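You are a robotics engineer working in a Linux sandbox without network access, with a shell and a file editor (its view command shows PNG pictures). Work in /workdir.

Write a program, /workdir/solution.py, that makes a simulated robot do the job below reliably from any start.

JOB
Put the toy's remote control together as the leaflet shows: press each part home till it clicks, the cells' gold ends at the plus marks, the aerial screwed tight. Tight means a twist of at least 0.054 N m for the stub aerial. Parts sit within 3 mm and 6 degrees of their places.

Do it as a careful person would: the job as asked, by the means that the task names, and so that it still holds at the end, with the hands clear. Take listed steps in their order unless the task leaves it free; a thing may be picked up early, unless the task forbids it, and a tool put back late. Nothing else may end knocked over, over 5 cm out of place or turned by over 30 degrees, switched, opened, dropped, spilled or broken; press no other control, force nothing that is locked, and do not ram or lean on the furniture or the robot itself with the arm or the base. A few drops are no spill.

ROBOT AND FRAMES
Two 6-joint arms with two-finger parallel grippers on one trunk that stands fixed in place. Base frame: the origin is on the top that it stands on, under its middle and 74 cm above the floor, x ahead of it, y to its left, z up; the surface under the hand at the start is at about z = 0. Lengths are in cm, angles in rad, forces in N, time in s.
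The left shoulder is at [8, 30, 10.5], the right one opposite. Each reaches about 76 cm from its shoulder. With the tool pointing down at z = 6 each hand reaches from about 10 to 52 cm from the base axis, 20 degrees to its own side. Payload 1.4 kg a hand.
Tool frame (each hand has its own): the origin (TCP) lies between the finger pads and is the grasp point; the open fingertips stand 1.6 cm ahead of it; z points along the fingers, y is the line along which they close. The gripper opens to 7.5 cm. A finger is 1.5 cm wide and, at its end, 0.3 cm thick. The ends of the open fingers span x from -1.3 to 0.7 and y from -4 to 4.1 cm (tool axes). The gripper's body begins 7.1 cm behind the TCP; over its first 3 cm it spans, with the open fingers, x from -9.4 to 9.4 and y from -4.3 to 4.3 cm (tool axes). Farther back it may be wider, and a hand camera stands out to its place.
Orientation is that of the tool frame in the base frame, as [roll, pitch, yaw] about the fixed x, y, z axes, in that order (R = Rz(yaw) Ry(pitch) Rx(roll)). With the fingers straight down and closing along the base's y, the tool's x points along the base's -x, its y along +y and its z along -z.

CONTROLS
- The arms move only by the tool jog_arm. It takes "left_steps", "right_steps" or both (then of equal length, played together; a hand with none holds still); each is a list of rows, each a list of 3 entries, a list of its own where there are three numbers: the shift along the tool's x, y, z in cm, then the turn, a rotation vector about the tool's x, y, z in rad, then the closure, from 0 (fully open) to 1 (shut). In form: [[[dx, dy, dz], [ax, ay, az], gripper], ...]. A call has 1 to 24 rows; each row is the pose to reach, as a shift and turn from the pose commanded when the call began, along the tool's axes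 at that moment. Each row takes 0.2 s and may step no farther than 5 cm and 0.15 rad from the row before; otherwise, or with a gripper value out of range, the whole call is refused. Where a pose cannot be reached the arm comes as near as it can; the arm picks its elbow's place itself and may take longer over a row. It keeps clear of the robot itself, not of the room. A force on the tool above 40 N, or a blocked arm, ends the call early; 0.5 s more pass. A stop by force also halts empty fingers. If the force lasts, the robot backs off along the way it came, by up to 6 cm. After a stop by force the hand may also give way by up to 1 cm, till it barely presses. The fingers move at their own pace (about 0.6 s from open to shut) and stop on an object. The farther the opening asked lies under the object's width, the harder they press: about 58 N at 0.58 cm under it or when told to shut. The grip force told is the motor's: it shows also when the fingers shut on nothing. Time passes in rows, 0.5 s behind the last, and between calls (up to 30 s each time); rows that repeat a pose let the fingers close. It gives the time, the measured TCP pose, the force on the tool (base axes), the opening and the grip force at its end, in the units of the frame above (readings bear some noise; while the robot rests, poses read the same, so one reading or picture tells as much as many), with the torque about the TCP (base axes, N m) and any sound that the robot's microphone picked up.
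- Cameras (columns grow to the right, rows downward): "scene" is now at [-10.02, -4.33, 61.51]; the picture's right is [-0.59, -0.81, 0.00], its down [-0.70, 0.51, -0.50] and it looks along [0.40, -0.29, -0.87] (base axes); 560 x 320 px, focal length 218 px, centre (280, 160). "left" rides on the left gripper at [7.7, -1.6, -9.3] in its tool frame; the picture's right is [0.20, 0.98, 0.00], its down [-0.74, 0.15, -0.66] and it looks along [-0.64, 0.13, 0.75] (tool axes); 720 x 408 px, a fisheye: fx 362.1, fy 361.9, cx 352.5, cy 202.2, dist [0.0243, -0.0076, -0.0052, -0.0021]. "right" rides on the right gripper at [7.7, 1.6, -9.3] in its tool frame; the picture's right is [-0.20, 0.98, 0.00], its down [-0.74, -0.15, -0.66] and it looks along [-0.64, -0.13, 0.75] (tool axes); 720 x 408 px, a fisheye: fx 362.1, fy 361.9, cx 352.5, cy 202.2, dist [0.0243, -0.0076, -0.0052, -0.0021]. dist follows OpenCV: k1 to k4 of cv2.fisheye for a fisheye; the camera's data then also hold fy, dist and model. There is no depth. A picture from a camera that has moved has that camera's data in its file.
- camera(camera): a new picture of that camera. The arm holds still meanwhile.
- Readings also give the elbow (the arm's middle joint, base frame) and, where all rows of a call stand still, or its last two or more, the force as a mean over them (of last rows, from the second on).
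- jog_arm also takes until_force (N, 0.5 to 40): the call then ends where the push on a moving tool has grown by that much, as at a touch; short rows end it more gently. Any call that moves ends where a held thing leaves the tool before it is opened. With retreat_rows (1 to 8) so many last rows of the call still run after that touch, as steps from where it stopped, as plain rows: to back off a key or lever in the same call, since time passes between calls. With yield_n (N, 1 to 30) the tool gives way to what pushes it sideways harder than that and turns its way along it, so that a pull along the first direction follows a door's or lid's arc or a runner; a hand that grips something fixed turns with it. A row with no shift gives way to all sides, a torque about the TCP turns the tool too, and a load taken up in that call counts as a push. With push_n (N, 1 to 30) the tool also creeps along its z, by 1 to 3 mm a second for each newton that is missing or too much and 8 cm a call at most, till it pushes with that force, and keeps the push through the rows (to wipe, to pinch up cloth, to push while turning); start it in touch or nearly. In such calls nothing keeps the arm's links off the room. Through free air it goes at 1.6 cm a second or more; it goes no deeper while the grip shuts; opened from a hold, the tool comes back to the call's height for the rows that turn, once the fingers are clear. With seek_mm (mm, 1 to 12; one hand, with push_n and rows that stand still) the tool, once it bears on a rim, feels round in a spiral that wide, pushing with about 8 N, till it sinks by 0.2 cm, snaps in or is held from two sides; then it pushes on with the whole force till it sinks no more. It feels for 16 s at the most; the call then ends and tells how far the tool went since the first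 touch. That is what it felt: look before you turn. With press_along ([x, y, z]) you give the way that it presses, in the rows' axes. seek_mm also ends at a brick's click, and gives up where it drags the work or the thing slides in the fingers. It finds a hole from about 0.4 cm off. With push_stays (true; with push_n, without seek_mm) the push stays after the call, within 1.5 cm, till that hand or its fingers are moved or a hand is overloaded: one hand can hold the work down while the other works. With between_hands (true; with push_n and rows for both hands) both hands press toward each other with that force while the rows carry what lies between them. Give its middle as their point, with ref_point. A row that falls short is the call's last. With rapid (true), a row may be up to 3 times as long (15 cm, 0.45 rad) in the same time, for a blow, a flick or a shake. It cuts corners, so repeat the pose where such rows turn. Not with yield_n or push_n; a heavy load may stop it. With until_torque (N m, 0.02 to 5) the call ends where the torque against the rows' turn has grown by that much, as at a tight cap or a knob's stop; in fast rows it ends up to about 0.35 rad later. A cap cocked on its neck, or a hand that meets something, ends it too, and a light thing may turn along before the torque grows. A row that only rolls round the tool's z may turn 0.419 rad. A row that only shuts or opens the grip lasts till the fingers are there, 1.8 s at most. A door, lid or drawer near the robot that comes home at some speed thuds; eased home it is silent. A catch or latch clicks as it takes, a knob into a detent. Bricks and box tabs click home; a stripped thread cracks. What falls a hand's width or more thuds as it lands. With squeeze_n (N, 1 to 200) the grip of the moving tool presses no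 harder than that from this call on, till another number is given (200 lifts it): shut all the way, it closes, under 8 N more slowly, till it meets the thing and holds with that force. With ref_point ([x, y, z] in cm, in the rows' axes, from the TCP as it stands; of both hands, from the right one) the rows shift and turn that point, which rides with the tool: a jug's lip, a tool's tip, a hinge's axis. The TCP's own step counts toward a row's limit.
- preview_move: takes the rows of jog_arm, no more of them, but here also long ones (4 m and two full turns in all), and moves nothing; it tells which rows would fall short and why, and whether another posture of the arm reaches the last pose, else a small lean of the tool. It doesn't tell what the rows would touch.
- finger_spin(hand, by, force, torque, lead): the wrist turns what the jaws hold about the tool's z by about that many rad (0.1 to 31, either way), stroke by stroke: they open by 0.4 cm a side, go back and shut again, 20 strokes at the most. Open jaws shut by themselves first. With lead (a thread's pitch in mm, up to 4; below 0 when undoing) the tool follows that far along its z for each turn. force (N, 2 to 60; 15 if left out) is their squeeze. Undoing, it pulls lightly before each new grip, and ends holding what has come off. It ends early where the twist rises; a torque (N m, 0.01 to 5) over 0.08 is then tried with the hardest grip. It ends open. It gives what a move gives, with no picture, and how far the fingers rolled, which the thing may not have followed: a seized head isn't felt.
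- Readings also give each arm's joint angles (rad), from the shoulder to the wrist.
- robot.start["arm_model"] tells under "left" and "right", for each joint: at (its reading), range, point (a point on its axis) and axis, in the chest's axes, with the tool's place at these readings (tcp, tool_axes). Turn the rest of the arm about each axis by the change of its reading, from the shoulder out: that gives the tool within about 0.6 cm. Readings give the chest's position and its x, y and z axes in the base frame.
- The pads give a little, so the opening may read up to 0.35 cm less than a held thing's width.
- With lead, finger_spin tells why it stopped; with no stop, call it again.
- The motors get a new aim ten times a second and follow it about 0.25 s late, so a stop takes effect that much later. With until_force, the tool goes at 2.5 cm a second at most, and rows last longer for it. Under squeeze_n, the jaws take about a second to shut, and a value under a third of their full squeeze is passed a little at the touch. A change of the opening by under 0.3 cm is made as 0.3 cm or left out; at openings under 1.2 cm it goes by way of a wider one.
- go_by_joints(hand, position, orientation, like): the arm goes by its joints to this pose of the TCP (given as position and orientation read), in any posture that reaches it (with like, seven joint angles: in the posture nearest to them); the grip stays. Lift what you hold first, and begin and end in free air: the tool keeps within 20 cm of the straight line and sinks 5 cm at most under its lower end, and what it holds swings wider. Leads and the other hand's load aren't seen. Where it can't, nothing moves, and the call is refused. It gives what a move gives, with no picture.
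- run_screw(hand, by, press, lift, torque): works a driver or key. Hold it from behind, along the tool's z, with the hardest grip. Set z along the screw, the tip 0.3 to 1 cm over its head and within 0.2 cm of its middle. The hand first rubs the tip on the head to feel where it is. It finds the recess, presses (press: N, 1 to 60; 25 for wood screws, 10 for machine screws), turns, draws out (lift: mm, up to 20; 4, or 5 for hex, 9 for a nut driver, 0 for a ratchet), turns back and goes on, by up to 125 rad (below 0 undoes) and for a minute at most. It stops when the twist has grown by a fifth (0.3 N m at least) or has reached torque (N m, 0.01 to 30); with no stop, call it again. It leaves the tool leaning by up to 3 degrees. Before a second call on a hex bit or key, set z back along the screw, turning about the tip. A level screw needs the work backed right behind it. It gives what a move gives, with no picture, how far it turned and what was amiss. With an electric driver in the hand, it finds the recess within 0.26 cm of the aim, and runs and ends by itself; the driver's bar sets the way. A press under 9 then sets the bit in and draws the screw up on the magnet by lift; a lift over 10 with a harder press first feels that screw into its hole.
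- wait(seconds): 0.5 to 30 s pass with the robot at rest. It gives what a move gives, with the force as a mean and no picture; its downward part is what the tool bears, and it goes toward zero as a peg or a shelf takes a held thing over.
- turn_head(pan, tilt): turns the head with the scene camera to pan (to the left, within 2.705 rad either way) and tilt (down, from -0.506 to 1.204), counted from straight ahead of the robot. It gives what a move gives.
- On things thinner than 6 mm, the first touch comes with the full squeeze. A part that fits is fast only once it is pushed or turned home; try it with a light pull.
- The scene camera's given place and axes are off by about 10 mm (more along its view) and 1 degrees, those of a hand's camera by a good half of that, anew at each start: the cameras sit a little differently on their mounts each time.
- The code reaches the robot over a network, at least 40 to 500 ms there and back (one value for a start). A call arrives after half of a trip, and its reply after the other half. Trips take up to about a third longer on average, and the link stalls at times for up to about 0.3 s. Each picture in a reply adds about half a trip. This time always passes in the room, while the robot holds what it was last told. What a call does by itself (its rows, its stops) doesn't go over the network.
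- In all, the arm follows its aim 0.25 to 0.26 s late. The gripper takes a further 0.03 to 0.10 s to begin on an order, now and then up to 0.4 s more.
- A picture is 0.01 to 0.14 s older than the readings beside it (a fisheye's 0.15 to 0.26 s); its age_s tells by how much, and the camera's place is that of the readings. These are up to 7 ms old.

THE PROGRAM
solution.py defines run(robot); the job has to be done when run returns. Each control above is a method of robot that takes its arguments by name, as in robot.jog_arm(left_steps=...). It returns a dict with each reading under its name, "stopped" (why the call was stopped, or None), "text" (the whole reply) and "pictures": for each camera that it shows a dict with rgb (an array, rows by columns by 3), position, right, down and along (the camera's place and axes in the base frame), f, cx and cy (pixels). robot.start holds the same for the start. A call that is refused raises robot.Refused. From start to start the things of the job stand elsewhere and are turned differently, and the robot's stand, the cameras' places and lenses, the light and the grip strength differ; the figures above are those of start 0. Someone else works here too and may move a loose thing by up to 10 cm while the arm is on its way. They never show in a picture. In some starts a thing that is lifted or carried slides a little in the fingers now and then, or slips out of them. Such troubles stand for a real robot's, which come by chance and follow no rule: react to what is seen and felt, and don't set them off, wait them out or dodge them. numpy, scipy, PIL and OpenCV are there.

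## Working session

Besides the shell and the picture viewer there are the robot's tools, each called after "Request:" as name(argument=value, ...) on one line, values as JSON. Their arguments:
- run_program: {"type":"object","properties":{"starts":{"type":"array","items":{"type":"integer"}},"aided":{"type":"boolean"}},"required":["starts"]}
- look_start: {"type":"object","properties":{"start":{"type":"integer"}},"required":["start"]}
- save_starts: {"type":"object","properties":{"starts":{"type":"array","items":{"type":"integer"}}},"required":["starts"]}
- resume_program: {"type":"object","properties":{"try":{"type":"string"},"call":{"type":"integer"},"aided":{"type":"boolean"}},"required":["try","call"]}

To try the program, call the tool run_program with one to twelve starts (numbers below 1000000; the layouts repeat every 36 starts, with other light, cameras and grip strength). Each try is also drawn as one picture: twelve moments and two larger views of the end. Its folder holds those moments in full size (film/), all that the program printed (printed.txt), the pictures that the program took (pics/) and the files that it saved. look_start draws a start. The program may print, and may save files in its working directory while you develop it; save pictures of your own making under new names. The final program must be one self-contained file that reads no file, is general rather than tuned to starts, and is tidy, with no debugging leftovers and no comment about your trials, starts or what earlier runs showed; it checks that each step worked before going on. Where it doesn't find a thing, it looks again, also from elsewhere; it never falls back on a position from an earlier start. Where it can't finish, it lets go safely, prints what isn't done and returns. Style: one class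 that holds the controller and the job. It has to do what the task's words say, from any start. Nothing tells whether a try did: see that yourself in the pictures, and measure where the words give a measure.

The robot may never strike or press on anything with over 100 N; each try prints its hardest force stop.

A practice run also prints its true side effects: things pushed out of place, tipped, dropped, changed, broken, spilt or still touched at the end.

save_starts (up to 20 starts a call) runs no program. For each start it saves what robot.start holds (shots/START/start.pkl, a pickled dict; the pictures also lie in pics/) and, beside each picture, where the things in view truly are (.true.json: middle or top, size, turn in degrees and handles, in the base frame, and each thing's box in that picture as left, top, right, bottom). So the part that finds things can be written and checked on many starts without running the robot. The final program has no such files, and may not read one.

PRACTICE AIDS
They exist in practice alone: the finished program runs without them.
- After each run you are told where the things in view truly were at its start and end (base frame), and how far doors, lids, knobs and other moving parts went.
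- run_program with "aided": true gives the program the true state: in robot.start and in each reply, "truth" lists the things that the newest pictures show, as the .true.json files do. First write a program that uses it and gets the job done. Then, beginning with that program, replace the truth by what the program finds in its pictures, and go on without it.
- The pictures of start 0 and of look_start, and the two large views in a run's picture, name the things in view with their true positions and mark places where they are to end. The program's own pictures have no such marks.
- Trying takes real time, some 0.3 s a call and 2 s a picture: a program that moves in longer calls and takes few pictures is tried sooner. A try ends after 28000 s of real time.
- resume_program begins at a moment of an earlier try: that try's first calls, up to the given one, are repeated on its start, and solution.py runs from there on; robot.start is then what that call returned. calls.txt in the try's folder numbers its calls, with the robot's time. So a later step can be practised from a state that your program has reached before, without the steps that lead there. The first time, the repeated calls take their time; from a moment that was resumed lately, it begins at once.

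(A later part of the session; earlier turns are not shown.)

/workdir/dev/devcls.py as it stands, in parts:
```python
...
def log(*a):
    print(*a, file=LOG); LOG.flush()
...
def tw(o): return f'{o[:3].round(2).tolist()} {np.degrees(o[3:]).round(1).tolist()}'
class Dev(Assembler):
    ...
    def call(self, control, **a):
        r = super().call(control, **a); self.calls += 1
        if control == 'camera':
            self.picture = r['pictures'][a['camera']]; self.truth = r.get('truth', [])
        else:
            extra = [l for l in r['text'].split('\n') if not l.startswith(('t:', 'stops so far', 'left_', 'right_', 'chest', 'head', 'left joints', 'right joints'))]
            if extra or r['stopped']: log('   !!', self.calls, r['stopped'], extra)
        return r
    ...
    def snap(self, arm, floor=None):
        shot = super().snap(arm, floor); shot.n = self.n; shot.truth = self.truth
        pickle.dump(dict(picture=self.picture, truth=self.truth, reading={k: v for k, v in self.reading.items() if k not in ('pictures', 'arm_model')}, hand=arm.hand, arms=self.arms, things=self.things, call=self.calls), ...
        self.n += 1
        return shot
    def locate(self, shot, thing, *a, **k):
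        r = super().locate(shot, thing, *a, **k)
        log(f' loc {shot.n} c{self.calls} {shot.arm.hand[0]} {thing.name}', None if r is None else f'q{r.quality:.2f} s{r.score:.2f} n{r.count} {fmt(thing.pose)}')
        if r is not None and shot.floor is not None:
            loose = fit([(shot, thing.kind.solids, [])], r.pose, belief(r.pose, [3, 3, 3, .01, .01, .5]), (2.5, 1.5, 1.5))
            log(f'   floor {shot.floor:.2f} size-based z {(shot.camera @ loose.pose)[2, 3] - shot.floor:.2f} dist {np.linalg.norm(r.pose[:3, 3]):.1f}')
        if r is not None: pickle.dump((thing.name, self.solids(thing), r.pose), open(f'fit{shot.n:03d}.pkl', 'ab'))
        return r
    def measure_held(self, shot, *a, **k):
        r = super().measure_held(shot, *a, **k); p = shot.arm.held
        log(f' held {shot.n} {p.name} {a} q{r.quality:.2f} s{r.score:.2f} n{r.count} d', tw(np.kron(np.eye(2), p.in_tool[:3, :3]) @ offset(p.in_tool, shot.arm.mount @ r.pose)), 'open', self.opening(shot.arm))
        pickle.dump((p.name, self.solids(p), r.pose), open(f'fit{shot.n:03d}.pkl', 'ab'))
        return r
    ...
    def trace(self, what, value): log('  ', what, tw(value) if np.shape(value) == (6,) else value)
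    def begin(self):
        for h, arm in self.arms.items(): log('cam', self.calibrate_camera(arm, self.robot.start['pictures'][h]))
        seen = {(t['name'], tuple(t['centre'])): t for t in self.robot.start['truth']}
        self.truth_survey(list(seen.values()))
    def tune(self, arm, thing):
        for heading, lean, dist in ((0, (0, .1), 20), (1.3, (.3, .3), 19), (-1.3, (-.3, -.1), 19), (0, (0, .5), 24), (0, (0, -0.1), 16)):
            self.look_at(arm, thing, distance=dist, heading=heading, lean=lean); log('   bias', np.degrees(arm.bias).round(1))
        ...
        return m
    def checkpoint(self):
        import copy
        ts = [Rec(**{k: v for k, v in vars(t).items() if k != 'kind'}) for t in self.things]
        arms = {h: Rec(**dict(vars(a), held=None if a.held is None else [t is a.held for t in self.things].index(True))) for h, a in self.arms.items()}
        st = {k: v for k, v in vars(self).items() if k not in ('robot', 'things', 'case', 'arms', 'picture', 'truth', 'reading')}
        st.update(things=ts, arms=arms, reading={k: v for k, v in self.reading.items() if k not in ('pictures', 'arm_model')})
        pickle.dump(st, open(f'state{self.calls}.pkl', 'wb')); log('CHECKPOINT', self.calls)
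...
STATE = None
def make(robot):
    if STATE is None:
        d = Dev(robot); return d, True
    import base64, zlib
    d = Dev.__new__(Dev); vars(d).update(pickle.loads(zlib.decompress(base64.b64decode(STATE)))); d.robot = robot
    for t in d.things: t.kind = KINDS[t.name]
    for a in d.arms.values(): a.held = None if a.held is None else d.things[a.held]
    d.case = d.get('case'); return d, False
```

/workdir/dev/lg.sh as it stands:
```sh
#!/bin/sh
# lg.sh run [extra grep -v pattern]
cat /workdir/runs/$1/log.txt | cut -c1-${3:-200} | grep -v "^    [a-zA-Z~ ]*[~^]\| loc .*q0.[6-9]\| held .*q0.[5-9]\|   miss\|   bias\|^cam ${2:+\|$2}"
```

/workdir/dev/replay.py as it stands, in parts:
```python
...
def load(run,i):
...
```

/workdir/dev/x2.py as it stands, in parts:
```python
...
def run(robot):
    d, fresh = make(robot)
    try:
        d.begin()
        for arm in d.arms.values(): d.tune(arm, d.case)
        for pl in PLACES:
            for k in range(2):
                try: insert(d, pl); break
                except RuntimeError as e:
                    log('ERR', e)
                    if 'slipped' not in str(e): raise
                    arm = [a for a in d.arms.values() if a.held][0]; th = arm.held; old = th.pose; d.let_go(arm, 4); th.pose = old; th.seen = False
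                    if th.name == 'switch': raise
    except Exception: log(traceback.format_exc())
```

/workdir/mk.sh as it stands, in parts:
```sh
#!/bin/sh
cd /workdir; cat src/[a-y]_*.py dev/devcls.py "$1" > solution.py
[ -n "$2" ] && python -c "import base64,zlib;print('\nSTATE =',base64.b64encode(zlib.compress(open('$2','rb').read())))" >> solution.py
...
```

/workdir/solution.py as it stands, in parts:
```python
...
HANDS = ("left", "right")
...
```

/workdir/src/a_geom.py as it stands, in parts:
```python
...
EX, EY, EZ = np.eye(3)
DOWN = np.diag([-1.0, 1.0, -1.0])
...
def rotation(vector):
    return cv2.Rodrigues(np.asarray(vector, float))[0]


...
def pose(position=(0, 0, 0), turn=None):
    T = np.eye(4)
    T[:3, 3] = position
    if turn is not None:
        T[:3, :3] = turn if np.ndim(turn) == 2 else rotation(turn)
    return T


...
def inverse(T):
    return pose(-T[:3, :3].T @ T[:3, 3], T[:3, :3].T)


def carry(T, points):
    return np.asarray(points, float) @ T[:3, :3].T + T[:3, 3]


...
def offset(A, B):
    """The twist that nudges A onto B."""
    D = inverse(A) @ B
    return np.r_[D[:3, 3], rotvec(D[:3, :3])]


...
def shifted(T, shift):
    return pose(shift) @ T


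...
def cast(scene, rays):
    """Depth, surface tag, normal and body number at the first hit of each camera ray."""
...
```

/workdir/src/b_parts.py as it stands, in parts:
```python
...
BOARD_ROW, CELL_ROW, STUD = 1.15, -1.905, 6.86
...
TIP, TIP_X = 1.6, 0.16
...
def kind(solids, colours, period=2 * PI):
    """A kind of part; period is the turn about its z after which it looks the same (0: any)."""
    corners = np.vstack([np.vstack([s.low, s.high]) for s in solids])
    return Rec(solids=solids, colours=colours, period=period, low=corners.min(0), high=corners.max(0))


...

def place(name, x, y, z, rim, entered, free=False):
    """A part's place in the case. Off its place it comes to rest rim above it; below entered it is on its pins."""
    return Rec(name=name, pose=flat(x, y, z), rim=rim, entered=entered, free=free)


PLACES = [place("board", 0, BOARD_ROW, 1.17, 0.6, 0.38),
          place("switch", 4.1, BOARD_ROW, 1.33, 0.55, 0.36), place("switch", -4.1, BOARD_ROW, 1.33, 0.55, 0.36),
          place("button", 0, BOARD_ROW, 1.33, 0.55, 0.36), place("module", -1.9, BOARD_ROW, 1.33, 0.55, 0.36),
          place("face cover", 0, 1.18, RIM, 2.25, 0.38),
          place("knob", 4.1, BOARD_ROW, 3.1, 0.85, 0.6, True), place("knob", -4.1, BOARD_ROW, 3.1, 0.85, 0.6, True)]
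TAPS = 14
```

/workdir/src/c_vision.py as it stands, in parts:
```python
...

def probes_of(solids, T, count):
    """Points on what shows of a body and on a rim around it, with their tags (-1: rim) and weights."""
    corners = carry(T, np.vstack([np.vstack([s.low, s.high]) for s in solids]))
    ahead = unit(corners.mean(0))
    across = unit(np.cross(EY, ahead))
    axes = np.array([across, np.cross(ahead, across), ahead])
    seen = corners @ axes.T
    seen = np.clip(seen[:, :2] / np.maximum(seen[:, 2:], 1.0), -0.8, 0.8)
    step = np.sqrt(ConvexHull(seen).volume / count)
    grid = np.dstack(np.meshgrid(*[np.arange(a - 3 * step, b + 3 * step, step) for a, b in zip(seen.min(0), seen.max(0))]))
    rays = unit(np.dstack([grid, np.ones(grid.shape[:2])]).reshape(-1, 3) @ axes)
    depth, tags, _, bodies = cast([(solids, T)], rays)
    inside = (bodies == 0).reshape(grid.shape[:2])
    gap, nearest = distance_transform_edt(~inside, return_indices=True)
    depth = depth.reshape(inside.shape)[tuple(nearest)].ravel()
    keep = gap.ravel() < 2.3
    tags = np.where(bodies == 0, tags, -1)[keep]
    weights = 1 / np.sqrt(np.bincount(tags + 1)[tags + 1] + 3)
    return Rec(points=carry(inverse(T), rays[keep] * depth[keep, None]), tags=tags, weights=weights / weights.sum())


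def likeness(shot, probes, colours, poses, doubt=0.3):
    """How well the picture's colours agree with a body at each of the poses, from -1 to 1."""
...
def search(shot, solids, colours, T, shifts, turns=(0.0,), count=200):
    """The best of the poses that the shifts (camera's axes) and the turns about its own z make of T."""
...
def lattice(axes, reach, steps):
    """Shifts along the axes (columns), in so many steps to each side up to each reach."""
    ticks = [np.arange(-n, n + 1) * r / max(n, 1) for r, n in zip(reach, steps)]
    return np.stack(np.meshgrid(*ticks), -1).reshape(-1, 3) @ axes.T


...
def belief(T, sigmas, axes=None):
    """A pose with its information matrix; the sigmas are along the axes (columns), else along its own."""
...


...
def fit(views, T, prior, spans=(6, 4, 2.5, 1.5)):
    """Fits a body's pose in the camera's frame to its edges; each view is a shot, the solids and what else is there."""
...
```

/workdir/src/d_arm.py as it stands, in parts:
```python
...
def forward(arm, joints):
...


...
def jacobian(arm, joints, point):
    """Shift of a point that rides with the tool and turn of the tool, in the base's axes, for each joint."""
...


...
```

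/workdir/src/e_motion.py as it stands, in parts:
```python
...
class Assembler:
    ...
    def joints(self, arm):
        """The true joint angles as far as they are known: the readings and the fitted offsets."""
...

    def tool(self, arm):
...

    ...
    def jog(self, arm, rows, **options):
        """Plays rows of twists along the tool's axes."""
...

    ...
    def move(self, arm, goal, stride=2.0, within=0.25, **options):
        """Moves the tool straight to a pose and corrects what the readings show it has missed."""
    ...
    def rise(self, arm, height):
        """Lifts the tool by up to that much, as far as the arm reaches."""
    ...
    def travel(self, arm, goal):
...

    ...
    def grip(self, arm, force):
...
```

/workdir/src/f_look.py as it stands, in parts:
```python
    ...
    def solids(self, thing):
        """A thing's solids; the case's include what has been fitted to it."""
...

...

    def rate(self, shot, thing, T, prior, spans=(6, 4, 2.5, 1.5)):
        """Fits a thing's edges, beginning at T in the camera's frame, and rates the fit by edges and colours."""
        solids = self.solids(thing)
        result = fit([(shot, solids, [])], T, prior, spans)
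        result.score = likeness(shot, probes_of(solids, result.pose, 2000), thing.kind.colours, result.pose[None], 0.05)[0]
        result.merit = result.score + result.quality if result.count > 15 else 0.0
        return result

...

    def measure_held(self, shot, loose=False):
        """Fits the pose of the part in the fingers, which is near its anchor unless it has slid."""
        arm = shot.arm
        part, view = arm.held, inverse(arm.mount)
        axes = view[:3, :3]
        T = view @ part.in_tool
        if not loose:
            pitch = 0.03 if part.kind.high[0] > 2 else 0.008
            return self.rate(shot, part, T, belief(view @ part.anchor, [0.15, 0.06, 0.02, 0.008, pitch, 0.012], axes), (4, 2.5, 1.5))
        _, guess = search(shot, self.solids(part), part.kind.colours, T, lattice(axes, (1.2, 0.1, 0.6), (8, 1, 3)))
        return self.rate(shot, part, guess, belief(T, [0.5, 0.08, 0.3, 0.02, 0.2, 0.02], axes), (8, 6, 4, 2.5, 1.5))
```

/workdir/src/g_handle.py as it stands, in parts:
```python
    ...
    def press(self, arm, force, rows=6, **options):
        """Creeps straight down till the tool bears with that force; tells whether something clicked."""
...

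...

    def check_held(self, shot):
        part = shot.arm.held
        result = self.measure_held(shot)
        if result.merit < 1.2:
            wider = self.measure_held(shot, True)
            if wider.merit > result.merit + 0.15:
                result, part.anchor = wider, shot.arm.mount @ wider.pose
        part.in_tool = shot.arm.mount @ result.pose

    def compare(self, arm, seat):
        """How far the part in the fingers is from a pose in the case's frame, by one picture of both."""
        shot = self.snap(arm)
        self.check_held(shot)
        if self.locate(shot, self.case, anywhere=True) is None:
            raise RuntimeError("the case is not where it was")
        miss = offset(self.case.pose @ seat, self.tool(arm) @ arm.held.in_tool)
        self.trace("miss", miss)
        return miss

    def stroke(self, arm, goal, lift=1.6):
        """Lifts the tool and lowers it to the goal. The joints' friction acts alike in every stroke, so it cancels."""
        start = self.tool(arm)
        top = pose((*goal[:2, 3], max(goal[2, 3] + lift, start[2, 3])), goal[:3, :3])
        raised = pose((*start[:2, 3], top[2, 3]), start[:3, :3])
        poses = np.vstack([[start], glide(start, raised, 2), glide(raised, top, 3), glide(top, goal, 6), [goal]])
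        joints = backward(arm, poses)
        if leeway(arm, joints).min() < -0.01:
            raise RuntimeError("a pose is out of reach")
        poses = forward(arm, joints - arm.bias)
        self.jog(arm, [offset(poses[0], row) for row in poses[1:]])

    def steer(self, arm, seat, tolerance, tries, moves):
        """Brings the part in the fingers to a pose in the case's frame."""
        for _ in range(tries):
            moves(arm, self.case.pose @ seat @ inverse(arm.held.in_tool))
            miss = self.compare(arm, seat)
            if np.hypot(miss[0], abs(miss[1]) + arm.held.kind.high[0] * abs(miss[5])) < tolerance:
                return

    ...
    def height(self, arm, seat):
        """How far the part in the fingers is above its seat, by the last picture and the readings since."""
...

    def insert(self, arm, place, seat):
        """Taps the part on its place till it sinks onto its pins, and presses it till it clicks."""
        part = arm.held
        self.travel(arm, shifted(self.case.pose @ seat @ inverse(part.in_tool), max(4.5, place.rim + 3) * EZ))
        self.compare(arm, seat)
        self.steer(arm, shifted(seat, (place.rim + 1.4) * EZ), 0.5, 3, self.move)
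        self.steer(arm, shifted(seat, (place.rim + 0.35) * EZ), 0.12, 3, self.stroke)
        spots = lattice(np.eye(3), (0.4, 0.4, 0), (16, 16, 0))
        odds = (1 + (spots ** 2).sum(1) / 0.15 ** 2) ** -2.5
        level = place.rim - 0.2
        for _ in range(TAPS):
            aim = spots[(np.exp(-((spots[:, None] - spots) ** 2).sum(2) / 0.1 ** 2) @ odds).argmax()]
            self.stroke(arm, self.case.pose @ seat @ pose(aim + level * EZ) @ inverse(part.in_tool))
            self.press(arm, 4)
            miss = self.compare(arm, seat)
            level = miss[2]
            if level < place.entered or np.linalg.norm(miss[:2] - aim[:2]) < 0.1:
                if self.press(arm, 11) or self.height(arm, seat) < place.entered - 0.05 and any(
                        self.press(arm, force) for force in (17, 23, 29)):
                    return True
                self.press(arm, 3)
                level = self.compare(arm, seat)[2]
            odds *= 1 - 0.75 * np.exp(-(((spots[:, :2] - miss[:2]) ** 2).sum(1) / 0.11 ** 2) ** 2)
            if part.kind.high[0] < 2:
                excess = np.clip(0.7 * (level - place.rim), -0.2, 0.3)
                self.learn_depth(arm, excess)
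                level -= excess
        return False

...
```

View /workdir/pics/m.png

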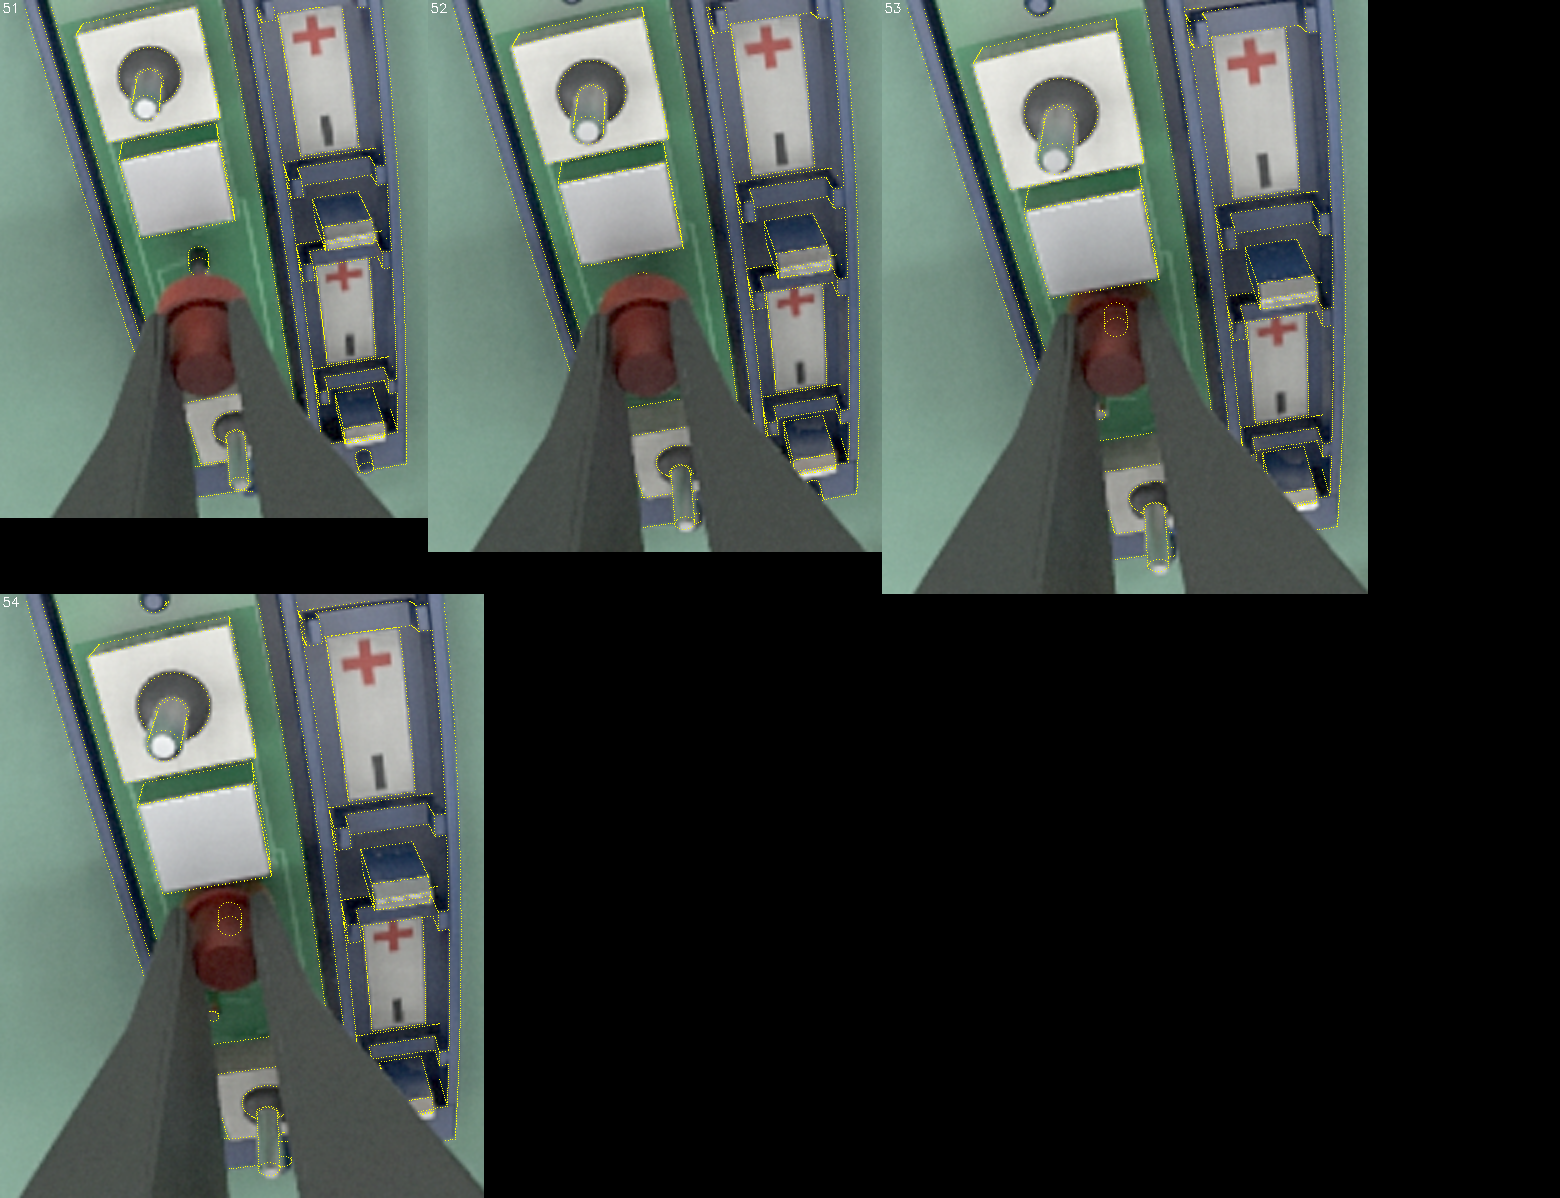

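View /workdir/pics/leaf1.png

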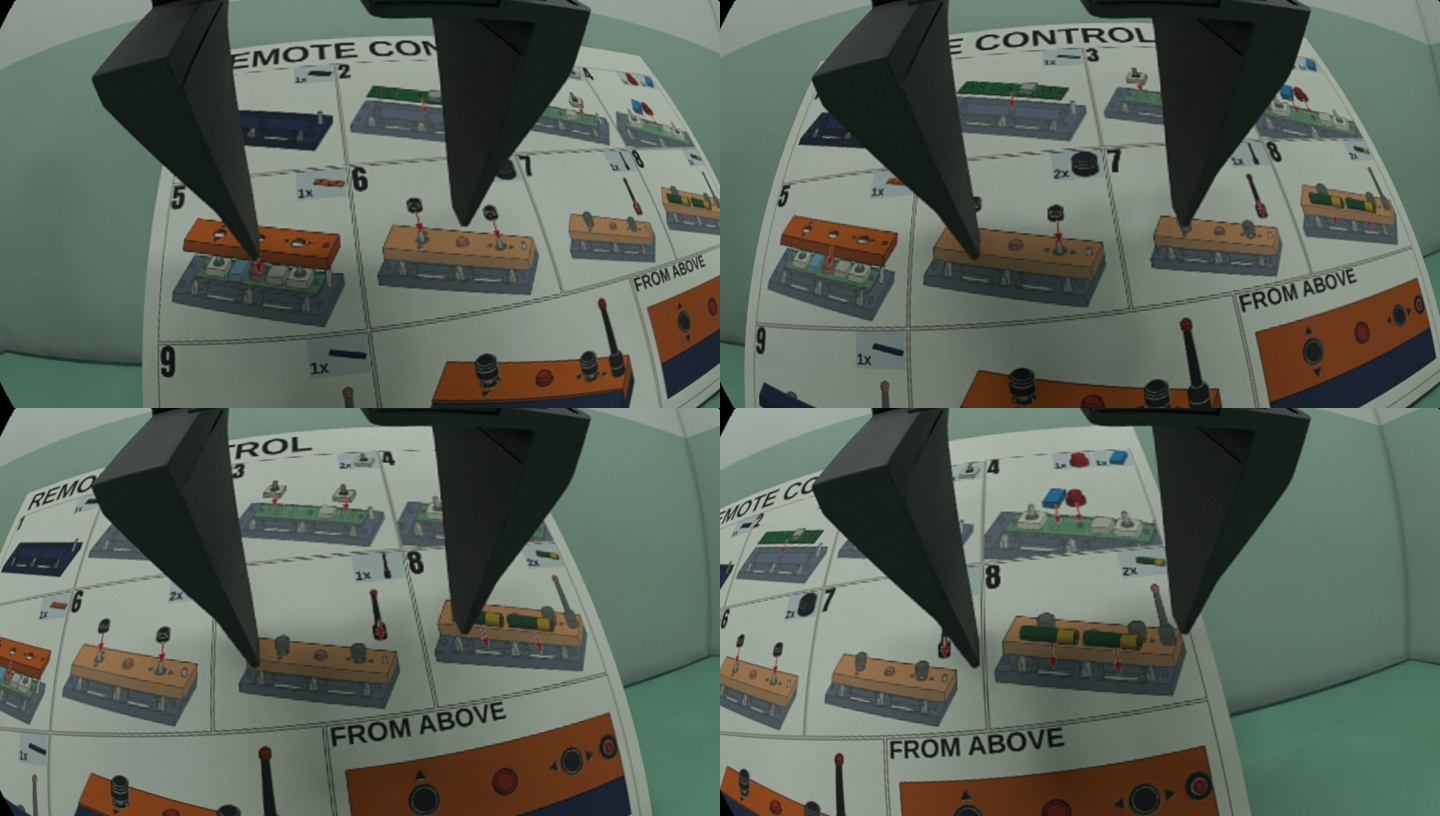

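```bash
cd /workdir && python - <<'EOF'
def sub(f,a,b):
    s=open(f).read(); assert a in s,(f,a); open(f,'w').write(s.replace(a,b))
sub('src/c_vision.py','def probes_of(solids, T, count):','def probes_of(solids, T, count, others=()):')
sub('src/c_vision.py','''    keep = gap.ravel() < 2.3
''','''    keep = (gap.ravel() < 2.3) & (cast(others, rays)[0] > depth)
    keep |= not keep.any()
''')
sub('src/f_look.py','''    def rate(self, shot, thing, T, prior, spans=(6, 4, 2.5, 1.5)):''','''    def rate(self, shot, thing, T, prior, spans=(6, 4, 2.5, 1.5), others=()):''')
sub('src/f_look.py','''        result = fit([(shot, solids, [])], T, prior, spans)
        result.score = likeness(shot, probes_of(solids, result.pose, 2000), thing.kind.colours, result.pose[None], 0.05)[0]
''','''        result = fit([(shot, solids, others)], T, prior, spans)
        probes = probes_of(solids, result.pose, 2000, others)
        result.score = likeness(shot, probes, thing.kind.colours, result.pose[None], 0.05)[0]
''')
s=open('src/f_look.py').read()
a=s.index('    def measure_held')
s=s[:a]+'''    def measure_held(self, shot, loose=False):
        """Fits the pose of the part in the fingers, which is near its anchor unless it has slid."""
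        arm = shot.arm
        part, view = arm.held, inverse(arm.mount)
        axes = view[:3, :3]
        T = view @ part.in_tool
        if not loose:
            pitch = 0.03 if part.kind.high[0] > 2 else 0.008
            prior = belief(view @ part.anchor, [0.15, 0.06, 0.02, 0.008, pitch, 0.012], axes)
            case = [(self.solids(self.case), inverse(shot.camera) @ self.case.pose)] if part is not self.case else []
            return self.rate(shot, part, T, prior, (4, 2.5, 1.5), case)
        along = 1.0 if part.kind.high[0] > 2 else 0.1
        _, guess = search(shot, self.solids(part), part.kind.colours, T, lattice(axes, (along, 0.1, 0.9), (int(8 * along), 1, 6)))
        return self.rate(shot, part, guess, belief(T, [along / 2, 0.08, 0.5, 0.02, 0.2, 0.02], axes), (8, 6, 4, 2.5, 1.5))
'''
open('src/f_look.py','w').write(s)
s=open('src/g_handle.py').read()
a=s.index('    def check_held'); b=s.index('    def stroke')
s=s[:a]+'''    def check_held(self, shot, carried):
        """Measures how the part sits in the fingers; one that has been carried may have slid."""
        part = shot.arm.held
        result = self.measure_held(shot)
        if result.merit < 1.2 and (carried or part.kind.high[0] > 2):
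            wider = self.measure_held(shot, True)
            if wider.merit > result.merit + 0.15:
                result, part.anchor = wider, shot.arm.mount @ wider.pose
        part.in_tool = shot.arm.mount @ result.pose

    def compare(self, arm, seat, carried=False):
        """How far the part in the fingers is from a pose in the case's frame, by one picture of both."""
        shot = self.snap(arm)
        if self.locate(shot, self.case, anywhere=True) is None:
            raise RuntimeError("the case is not where it was")
        self.check_held(shot, carried)
        miss = offset(self.case.pose @ seat, self.tool(arm) @ arm.held.in_tool)
        self.trace("miss", miss)
        return miss

'''+s[b:]
s=s.replace('''            miss = self.compare(arm, seat)
            if np.hypot''','''            miss = self.compare(arm, seat, True)
            if np.hypot''').replace('''        self.compare(arm, seat)
        self.steer''','''        self.compare(arm, seat, True)
        self.steer''')
s=s.replace('''                if self.press(arm, 11) or self.height(arm, seat) < place.entered - 0.05 and any(
                        self.press(arm, force) for force in (17, 23, 29)):
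                    return True
''','''                if self.press(arm, 11) or self.height(arm, seat) < place.entered - 0.05 and (
                        not place.clicks or any(self.press(arm, force) for force in (17, 23, 29))):
                    return True
''')
open('src/g_handle.py','w').write(s)
sub('src/b_parts.py','def place(name, x, y, z, rim, entered, free=False):','def place(name, x, y, z, rim, entered, free=False, clicks=True):')
sub('src/b_parts.py','entered=entered, free=free)','entered=entered, free=free, clicks=clicks)')
sub('src/b_parts.py','place("button", 0, BOARD_ROW, 1.33, 0.55, 0.36)','place("button", 0, BOARD_ROW, 1.33, 0.6, 0.3, clicks=False)')
sub('dev/devcls.py','''    def compare(self, arm, seat):
        m = super().compare(arm, seat)''','''    def compare(self, arm, seat, *a):
        m = super().compare(arm, seat, *a)''')
sub('dev/x2.py','''        d.begin()
        for arm in d.arms.values(): d.tune(arm, d.case)
        for pl in PLACES:
''','''        if fresh:
            d.begin()
            for arm in d.arms.values(): d.tune(arm, d.case)
        for pl in PLACES:
            if any(t.seated is not None and t.name == pl.name and np.linalg.norm(t.seated[:3, 3] - pl.pose[:3, 3]) < 0.5 for t in d.things): continue
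''')
sub('src/b_parts.py','TAPS = 14','TAPS = 6')
EOF
ls runs/022_start61/state* runs/022_start25/state*; ./mk.sh dev/x2.py; export OMP_NUM_THREADS=1; python dev/mock.py 25 | tail -3;  grep "=====\|ERR\|Error" /tmp/mock/25/log.txt
```

```text
runs/022_start25/state112.pkl
runs/022_start25/state160.pkl
runs/022_start25/state178.pkl
runs/022_start25/state198.pkl
runs/022_start25/state37.pkl
runs/022_start25/state54.pkl
runs/022_start25/state90.pkl
runs/022_start61/state116.pkl
runs/022_start61/state160.pkl
runs/022_start61/state178.pkl
runs/022_start61/state193.pkl
runs/022_start61/state39.pkl
runs/022_start61/state57.pkl
runs/022_start61/state92.pkl
mock 25 done in 39 s; robot time 258
===== board
===== switch
===== switch
===== button
===== module
===== face cover
===== knob
===== knob
```

```bash
cd /workdir && cat > mk.sh <<'EOF'
#!/bin/sh
cd /workdir; cat src/[a-y]_*.py dev/devcls.py "$1" > solution.py; shift
[ -n "$1" ] && python -c "import base64,zlib,sys;print('\nSTATE =',[base64.b64encode(zlib.compress(open(f,'rb').read())) for f in sys.argv[1:]])" "$@" >> solution.py
python -c "import ast;ast.parse(open('solution.py').read())"
EOF
python - <<'EOF'
def sub(f,a,b):
    s=open(f).read(); assert a in s,(f,a); open(f,'w').write(s.replace(a,b))
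sub('dev/devcls.py',"vars(d).update(pickle.loads(zlib.decompress(base64.b64decode(STATE)))); d.robot = robot",
"vars(d).update(min([pickle.loads(zlib.decompress(base64.b64decode(s))) for s in STATE], key=lambda s: sum(np.abs(np.subtract(s['reading'][h + '_position'], robot.start[h + '_position'])).sum() for h in HANDS) if 'left_position' in robot.start else 0)); d.robot = robot")
sub('dev/devcls.py',"    def checkpoint(self):\n        import copy\n","    def checkpoint(self):\n        self.call('wait', seconds=0.5)\n")
EOF
./mk.sh dev/x2.py runs/022_start61/state178.pkl; tail -3 runs/022_start61/calls.txt | cut -c1-150; sed -n 176,180p runs/022_start61/calls.txt | cut -c1-150
```

```text
270 418.4 s jog_arm
271 420.2 s jog_arm
272 420.4 s camera
176 277.5 s jog_arm
177 278.5 s jog_arm
178 278.7 s camera
179 281.1 s jog_arm
180 281.2 s camera
```

Request:
resume_program(try="022_start61", call=178, aided=true)

```text
start 61: the program ran to its end; ended at 431 s after 99 calls; force stops 0; side effects: rc board is still touched; rc radio is still touched; picture: runs/023_start61/film.png
truly, at the start (base frame, cm): remote control case middle [32.3, 6.2, 1.7], turned -4.0 degrees; horn button middle [37.1, -27.5, 0.9], turned -15.0 degrees; battery cell middle [16.2, 31.4, 0.7], turned -97.0 degrees; battery cell middle [23.2, 28.0, 0.7], turned -129.0 degrees; circuit board middle [39.9, 28.1, 2.0], turned -86.0 degrees; lever switch middle [26.0, -36.6, 1.0], turned 26.0 degrees; lever switch middle [45.4, -3.3, 1.0], turned -114.0 degrees; radio module middle [16.6, -20.1, 0.5], turned 58.0 degrees; face cover middle [17.8, -0.4, 0.7], turned -85.0 degrees; lever knob middle [28.5, -1.9, 0.6], turned -68.0 degrees; lever knob middle [37.9, -17.6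, 0.6], turned 11.0 degrees; stub aerial middle [34.2, 21.0, 4.2], turned -86.0 degrees; battery cover middle [39.4, -9.2, 0.6], turned -175.0 degrees; parts rest middle [36.8, 26.9, 0.8], turned -86.0 degrees; remote control leaflet middle [60.9, -6.9, 13.3], turned -89.0 degrees
truly, at the end (base frame, cm): remote control case middle [33.4, 6.7, 1.7], turned -5.0 degrees; horn button middle [33.5, 7.9, 2.3], turned 69.0 degrees; battery cell middle [16.2, 31.4, 0.7], turned -97.0 degrees; battery cell middle [23.2, 28.0, 0.7], turned -129.0 degrees; circuit board middle [33.4, 7.9, 1.8], turned -4.0 degrees; lever switch middle [37.5, 7.6, 2.7], turned -94.0 degrees; lever switch middle [29.4, 8.2, 2.7], turned -94.0 degrees; radio module middle [31.6, 8.0, 1.8], turned 176.0 degrees; face cover middle [17.8, -0.4, 0.7], turned -85.0 degrees; lever knob middle [28.5, -1.9, 0.6], turned -68.0 degrees; lever knob middle [37.9, -17.6, 0.6], turned 11.0 degrees; stub aerial middle [34.2, 21.0, 4.2], turned -86.0 degrees; battery cover middle [39.4, -9.2, 0.6], turned -175.0 degrees; parts rest middle [36.8, 26.9, 0.8], turned -86.0 degrees; remote control leaflet middle [60.9, -6.9, 13.3], turned -89.0 degrees
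```

```bash
cd /workdir && dev/lg.sh 023_start61 "floor\|hold\|grip" 150 | sed 's/ case \[.*//' | head -60
```

```text
===== button
plan right [-0.02, 0.04, 2.5, 180.0, 0.0, -60.0] 0.44669719461597546 2.76
   press 2.5 c191 7.18 -33.7 -0.08 -179.13 0.64 -82.88 F -0.2 -0.3 0.6 o 2.63
CHECKPOINT 198
   press 4 c207 0.02 1.18 1.27 -0.18 -0.03 60.08 F -0.3 0.5 3.5 o 1.04
   TAP c208 -0.05 1.18 1.26 0.28 0.69 60.12 F -0.3 0.5 3.5 o 1.04
      truth [([0.02, 1.2, 2.2], [1.4, 3.1], 74, 1)]
   press 11 c209 -0.05 1.17 1.19 0.23 -0.1 60.12 F -0.2 0.3 6.4 o 1.04
   press 1.5 c210 -0.04 1.17 1.2 0.23 -0.1 60.12 F -1.9 -1.0 3.4 o 1.04
truth [([0.02, 1.1, 2.2], [1.4, 3.1], 73, 0)]
CHECKPOINT 215
===== module
plan right [0.67, 0.0, 1.91, 180.0, -22.92, 180.0] 1.801497634074606 4.2
   press 2.5 c226 -14.26 -27.58 0.4 -178.96 -23.37 -118.29 F 0.8 0.7 2.3 o 4.22
CHECKPOINT 233
   press 4 c243 -1.79 1.09 1.44 -0.27 0.34 179.97 F 0.2 0.2 3.7 o 2.52
   TAP c244 -1.89 1.18 1.44 -0.09 -0.16 -179.56 F 0.2 0.2 3.7 o 2.52
      truth [([-1.89, 1.17, 1.9], [1.5, 2.4], -179, 0)]
   press 11 c245 -1.84 1.17 1.34 0.02 1.43 -179.67 F -3.1 -0.5 6.9 o 2.52
   press 17 c246 -1.86 1.18 1.22 -0.13 3.05 -179.67 F -5.2 -3.1 11.8 o 2.52
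   press 23 c247 -1.81 1.2 1.07 -0.05 5.51 -179.78 F -8.9 -6.0 18.0 o 2.52
   press 29 c248 -1.72 1.21 0.92 0.17 8.42 179.89 F -12.9 -7.4 25.1 o 2.52
   !! 249 None ['heard: snap']
   press 3 c249 -1.62 1.23 1.07 0.11 5.61 -179.74 F -8.3 -3.1 12.7 o 2.52
   TAP c250 -1.9 1.17 1.27 0.08 4.47 -179.7 F -8.3 -3.1 12.7 o 2.52
      truth [([-1.99, 1.16, 1.8], [1.3, 2.3], -180, 3)]
   press 4 c252 -1.82 1.19 1.47 -0.2 -2.28 -179.87 F -3.9 -1.4 9.0 o 2.52
   TAP c253 -1.92 1.14 1.4 -0.11 -1.82 -179.27 F -3.9 -1.4 9.0 o 2.52
      truth [([-1.89, 1.17, 1.8], [1.4, 2.3], -179, 0)]
   press 11 c254 -1.9 1.17 1.37 -0.22 -1.87 -179.22 F -5.0 -1.6 10.6 o 2.52
   press 17 c255 -1.91 1.19 1.36 -0.21 -1.75 -179.22 F -6.1 -1.5 13.3 o 2.52
   press 23 c256 -1.87 1.21 1.27 -0.23 -0.03 -179.33 F -7.3 -3.4 18.2 o 2.52
   press 29 c257 -1.82 1.24 1.15 -0.41 1.7 -179.41 F -11.9 -5.9 25.0 o 2.52
   press 3 c258 -1.73 1.24 1.34 -0.42 0.27 -179.23 F -6.9 -4.2 10.1 o 2.52
   TAP c259 -1.9 1.16 1.39 -0.88 -0.82 -179.82 F -6.9 -4.2 10.1 o 2.52
      truth [([-1.88, 1.07, 1.8], [1.4, 2.3], -180, 1)]
   press 4 c261 -1.81 1.21 1.65 -0.66 -2.15 -179.85 F -3.9 -1.7 8.0 o 2.52
   TAP c262 -1.89 1.08 1.54 -0.42 -1.69 -179.57 F -3.9 -1.7 8.0 o 2.52
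      truth [([-1.89, 1.17, 1.8], [1.4, 2.3], -180, 0)]
   press 11 c263 -1.88 1.09 1.52 -0.42 -1.69 -179.57 F -4.1 -1.5 10.1 o 2.52
   press 17 c264 -1.87 1.11 1.46 -0.49 -1.17 -179.64 F -4.8 -2.7 14.8 o 2.52
   press 23 c265 -1.84 1.09 1.39 -0.51 0.04 -179.7 F -7.2 -3.7 17.8 o 2.52
   press 29 c266 -1.79 1.1 1.27 -0.56 2.16 -179.78 F -12.3 -5.8 25.8 o 2.52
   press 3 c267 -1.7 1.13 1.49 -0.52 0.67 -179.74 F -6.0 -3.3 11.3 o 2.52
   TAP c268 -1.89 1.07 1.53 -0.6 -0.44 -179.67 F -6.0 -3.3 11.3 o 2.52
      truth [([-1.88, 1.07, 1.8], [1.4, 2.3], -180, 1)]
   press 4 c270 -1.76 1.15 1.76 0.08 -1.98 -179.99 F -3.1 -1.2 8.2 o 2.52
   TAP c271 -1.87 1.05 1.72 0.11 -1.25 -179.91 F -3.1 -1.2 8.2 o 2.52
      truth [([-1.89, 1.17, 1.8], [1.4, 2.3], -180, 1)]
   press 4 c273 -1.78 1.12 1.91 0.49 -1.1 179.92 F -2.7 -1.5 6.1 o 2.52
 held 70 module () q0.46 s0.21 n56 d [-0.0, 0.03, 0.01] [-0.0, 0.6, -0.0] open 2.52
   TAP c274 -1.85 1.01 1.83 0.16 -0.53 -179.88 F -2.7 -1.5 6.1 o 2.52
      truth [([-1.89, 1.17, 1.8], [1.4, 2.3], -180, 1)]
   press 4 c276 -1.81 1.08 1.93 0.24 -0.93 179.96 F -1.1 -0.9 5.5 o 2.52
 held 71 module () q0.47 s0.07 n56 d [-0.0, 0.0, -0.0] [0.0, 0.3, 0.0] open 2.52
   TAP c277 -1.84 1.01 1.86 0.11 -0.78 -179.85 F -1.1 -0.9 5.5 o 2.52
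      truth [([-1.91, 1.14, 1.8], [1.4, 2.3], -179, 1)]
ERR no snap
Traceback (most recent call last):
  File "solution.py", line 1447, in run
```

```bash
cd /workdir && cat > dev/x6.py <<'EOF'
def run(robot):
    d, fresh = make(robot)
    try:
        d.begin(); data = []
        KP = np.array([80, 80, 80, 20, 10, 10.]) * 100
        arm = d.arms['left']; d.grip(arm, 55)
        for spot, lean in (((25, 14), (0, 0)), ((25, 14), (0, -0.4)), ((25, 14), (0.4, 0)), ((44, 13), (0, -0.35)), ((12, 8), (0, 0))):
            b = np.arctan2(spot[1] - 30, spot[0] - 6)
            T = pose((*spot, 1.6), rotation(b * EZ) @ rotation((*lean, 0)) @ DOWN)
            d.travel(arm, shifted(T, 5 * EZ)); d.move(arm, shifted(T, 1 * EZ)); d.press(arm, 2.5, 16)
            q0 = d.joints(arm); aim = q0; tip = carry(d.tool(arm), (0.16, 0, TIP)); J = jacobian(arm, q0, tip); T0 = d.tool(arm)
            for F in (0.1, 8, 16, 24, 32, 16, 0):
                q = q0 + J.T @ np.r_[0, 0, -F, 0, 0, 0] / KP
                A = forward(arm, aim); r = d.jog(arm, [offset(A, forward(arm, aim + s * (q - aim))) for s in (.2, .4, .6, .8, 1, 1, 1, 1)]); aim = q
                w = np.r_[r['left_ft_force'], np.multiply(r['left_torque'], 100)]
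                tau = jacobian(arm, d.joints(arm), d.tool(arm)[:3, 3]).T @ w
                log('RES', lean, F, w[:3], 'move', tw(np.kron(np.eye(2), T0[:3, :3]) @ offset(T0, d.tool(arm))), r['stopped'])
                data.append((q - d.joints(arm), tau, F))
                if r['stopped']: break
            d.rise(arm, 5)
        pickle.dump(data, open('kp.pkl', 'wb'))
    except Exception: log(traceback.format_exc())
EOF
./mk.sh dev/x6.py
```

```text
(no output)
```

Request:
run_program(starts=[25], aided=true)

```text
start 25: the program ran to its end; ended at 131 s after 61 calls; force stops 0; side effects: none; picture: runs/024_start25/film.png
truly, at the start (base frame, cm): remote control case middle [32.3, 6.2, 1.7], turned -4.0 degrees; horn button middle [37.1, -27.5, 0.9], turned -15.0 degrees; battery cell middle [16.2, 31.4, 0.7], turned -97.0 degrees; battery cell middle [23.2, 28.0, 0.7], turned -129.0 degrees; circuit board middle [39.9, 28.1, 2.0], turned -86.0 degrees; lever switch middle [26.0, -36.6, 1.0], turned 26.0 degrees; lever switch middle [45.4, -3.3, 1.0], turned -114.0 degrees; radio module middle [16.6, -20.1, 0.5], turned 58.0 degrees; face cover middle [17.8, -0.4, 0.7], turned -85.0 degrees; lever knob middle [28.5, -1.9, 0.6], turned -68.0 degrees; lever knob middle [37.9, -17.6, 0.6], turned 11.0 degrees; stub aerial middle [34.2, 21.0, 4.2], turned -86.0 degrees; battery cover middle [39.4, -9.2, 0.6], turned -175.0 degrees; parts rest middle [36.8, 26.9, 0.8], turned -86.0 degrees; remote control leaflet middle [60.9, -6.9, 13.3], turned -89.0 degrees
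truly, at the end (base frame, cm): remote control case middle [32.3, 6.2, 1.7], turned -4.0 degrees; horn button middle [37.1, -27.5, 0.9], turned -15.0 degrees; battery cell middle [16.2, 31.4, 0.7], turned -97.0 degrees; battery cell middle [23.2, 28.0, 0.7], turned -129.0 degrees; circuit board middle [39.9, 28.1, 2.0], turned -86.0 degrees; lever switch middle [26.0, -36.6, 1.0], turned 26.0 degrees; lever switch middle [45.4, -3.3, 1.0], turned -114.0 degrees; radio module middle [16.6, -20.1, 0.5], turned 58.0 degrees; face cover middle [17.8, -0.4, 0.7], turned -85.0 degrees; lever knob middle [28.5, -1.9, 0.6], turned -68.0 degrees; lever knob middle [37.9, -17.6, 0.6], turned 11.0 degrees; stub aerial middle [34.2, 21.0, 4.2], turned -86.0 degrees; battery cover middle [39.4, -9.2, 0.6], turned -175.0 degrees; remote control leaflet middle [60.9, -6.9, 13.3], turned -89.0 degrees; parts rest middle [36.8, 26.9, 0.8], turned -86.0 degrees
```

```bash
cd /workdir && grep "RES\|!!\|Error" runs/024_start25/log.txt | cut -c1-200; python -c "
import pickle,numpy as np
np.set_printoptions(linewidth=200,suppress=True,precision=2)
D=pickle.load(open('runs/024_start25/kp.pkl','rb')); dq=np.array([d[0] for d in D]); tau=np.array([d[1] for d in D])/100
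for j in range(6):
    A=np.c_[dq[:,j],np.ones(len(dq))]; c=np.linalg.lstsq(A,-tau[:,j],rcond=None)[0]; print(j,c,np.std(A@c+tau[:,j]).round(2),np.ptp(tau[:,j]).round(2))
"
```

```text
RES (0, 0) 0.1 [0.1 0.3 3.1] move [0.01, 0.02, -0.01] [0.1, -0.1, 0.2] None
RES (0, 0) 8 [ 1.8 -0.3  9.6] move [-0.01, 0.01, -0.05] [-0.2, -0.3, 0.1] None
RES (0, 0) 16 [ 0.2 -1.5 18.2] move [-0.06, 0.02, -0.08] [-0.1, -0.1, 0.0] None
RES (0, 0) 24 [ 1.3 -1.5 24.5] move [-0.09, 0.11, -0.2] [0.0, 0.0, 0.1] None
RES (0, 0) 32 [ 2.1 -1.6 28.4] move [-0.3, 0.18, -0.52] [0.6, 0.6, -0.1] None
RES (0, 0) 16 [ 0.7 -1.3 17.8] move [-0.05, 0.02, -0.08] [-0.1, -0.2, -0.1] None
RES (0, 0) 0 [ 0.3 -0.5  3.5] move [-0.01, 0.01, 0.02] [-0.1, -0.4, -0.1] None
RES (0, -0.4) 0.1 [-0.8  0.5  2.6] move [0.02, 0.02, -0.0] [-0.0, 0.0, 0.1] None
RES (0, -0.4) 8 [-2.7  0.2 11.6] move [-0.04, 0.04, -0.09] [-0.4, 0.3, -0.3] None
RES (0, -0.4) 16 [-1.7  0.4 19.6] move [-0.14, 0.05, -0.19] [-0.3, 0.5, -0.3] None
RES (0, -0.4) 24 [-1.5  1.4 25.1] move [-0.47, 0.19, -0.59] [0.1, 1.1, -0.4] None
RES (0, -0.4) 32 [-2.1  1.  33.5] move [-0.56, 0.24, -0.67] [0.3, 1.3, -0.4] None
RES (0, -0.4) 16 [-1.7  2.2 18.7] move [-0.2, 0.03, -0.27] [-0.2, 0.5, -0.4] None
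RES (0, -0.4) 0 [-0.9  2.1  2.8] move [-0.0, -0.06, -0.02] [-0.4, 0.1, -0.5] None
RES (0.4, 0) 0.1 [ 0.2 -0.9  3.3] move [-0.02, -0.02, -0.0] [0.0, 0.0, 0.0] None
RES (0.4, 0) 8 [-0.6 -0.6 10.4] move [-0.06, -0.1, -0.11] [-0.2, 0.1, 0.1] None
RES (0.4, 0) 16 [ 0.6 -1.2 17.8] move [-0.04, -0.11, -0.17] [-0.2, 0.4, 0.2] None
RES (0.4, 0) 24 [ 0.1 -1.5 23. ] move [-0.11, -0.16, -0.24] [-0.1, 0.6, 0.3] None
RES (0.4, 0) 32 [ 1.1 -2.1 28.9] move [-0.25, 0.01, -0.46] [0.2, 1.0, 0.4] None
RES (0.4, 0) 16 [ 2.1 -3.2 16.3] move [-0.07, -0.1, -0.17] [-0.0, 0.4, 0.5] None
RES (0.4, 0) 0 [ 1.1 -1.3  3.5] move [0.04, 0.03, 0.01] [0.3, -0.2, 0.2] None
RES (0, -0.35) 0.1 [ 0.8 -0.3  4.3] move [0.0, 0.0, 0.0] [0.0, 0.0, 0.0] None
RES (0, -0.35) 8 [-2.   0.6 10.8] move [-0.03, 0.06, -0.14] [-0.0, -0.0, -0.0] None
RES (0, -0.35) 16 [-2.6 -0.2 19.6] move [-0.1, 0.01, -0.29] [0.0, 0.1, -0.1] None
RES (0, -0.35) 24 [-1.4  0.6 25.1] move [-0.36, 0.18, -0.69] [0.4, 0.9, -0.1] None
RES (0, -0.35) 32 [-1.4  1.2 32.9] move [-0.51, 0.15, -1.08] [0.5, 1.5, -0.2] None
RES (0, -0.35) 16 [-1.5 -0.1 19.5] move [-0.1, 0.02, -0.28] [0.1, 0.2, -0.1] None
RES (0, -0.35) 0 [-1.1  0.7  2.4] move [-0.02, -0.03, 0.0] [0.1, -0.2, -0.1] None
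RES (0, 0) 0.1 [-0.4  1.1  3.7] move [0.02, 0.0, -0.01] [-0.1, -0.0, 0.1] None
RES (0, 0) 8 [-0.7  0.6 10.3] move [-0.01, -0.0, -0.05] [-0.1, -0.0, 0.0] None
RES (0, 0) 16 [ 0.4 -1.1 18.8] move [-0.05, 0.01, -0.08] [0.1, 0.1, 0.0] None
RES (0, 0) 24 [-0.5 -0.9 24.5] move [-0.06, 0.03, -0.12] [0.2, 0.2, 0.0] None
RES (0, 0) 32 [ 0.3 -2.1 30.1] move [-0.14, 0.28, -0.42] [1.0, 0.4, 0.0] None
RES (0, 0) 16 [ 0.1 -1.2 17.3] move [-0.06, -0.01, -0.1] [0.1, 0.0, -0.0] None
RES (0, 0) 0 [0.2 0.  3.5] move [0.01, -0.01, -0.01] [0.0, 0.0, -0.0] None
0 [-7.4   0.08] 0.17 0.76
1 [81.47  0.69] 0.37 12.15
2 [78.86  0.84] 0.41 8.36
3 [ 9.84 -0.1 ] 0.2 2.29
4 [ 9.42 -0.01] 0.11 1.87
5 [8.25 0.01] 0.05 0.49
```

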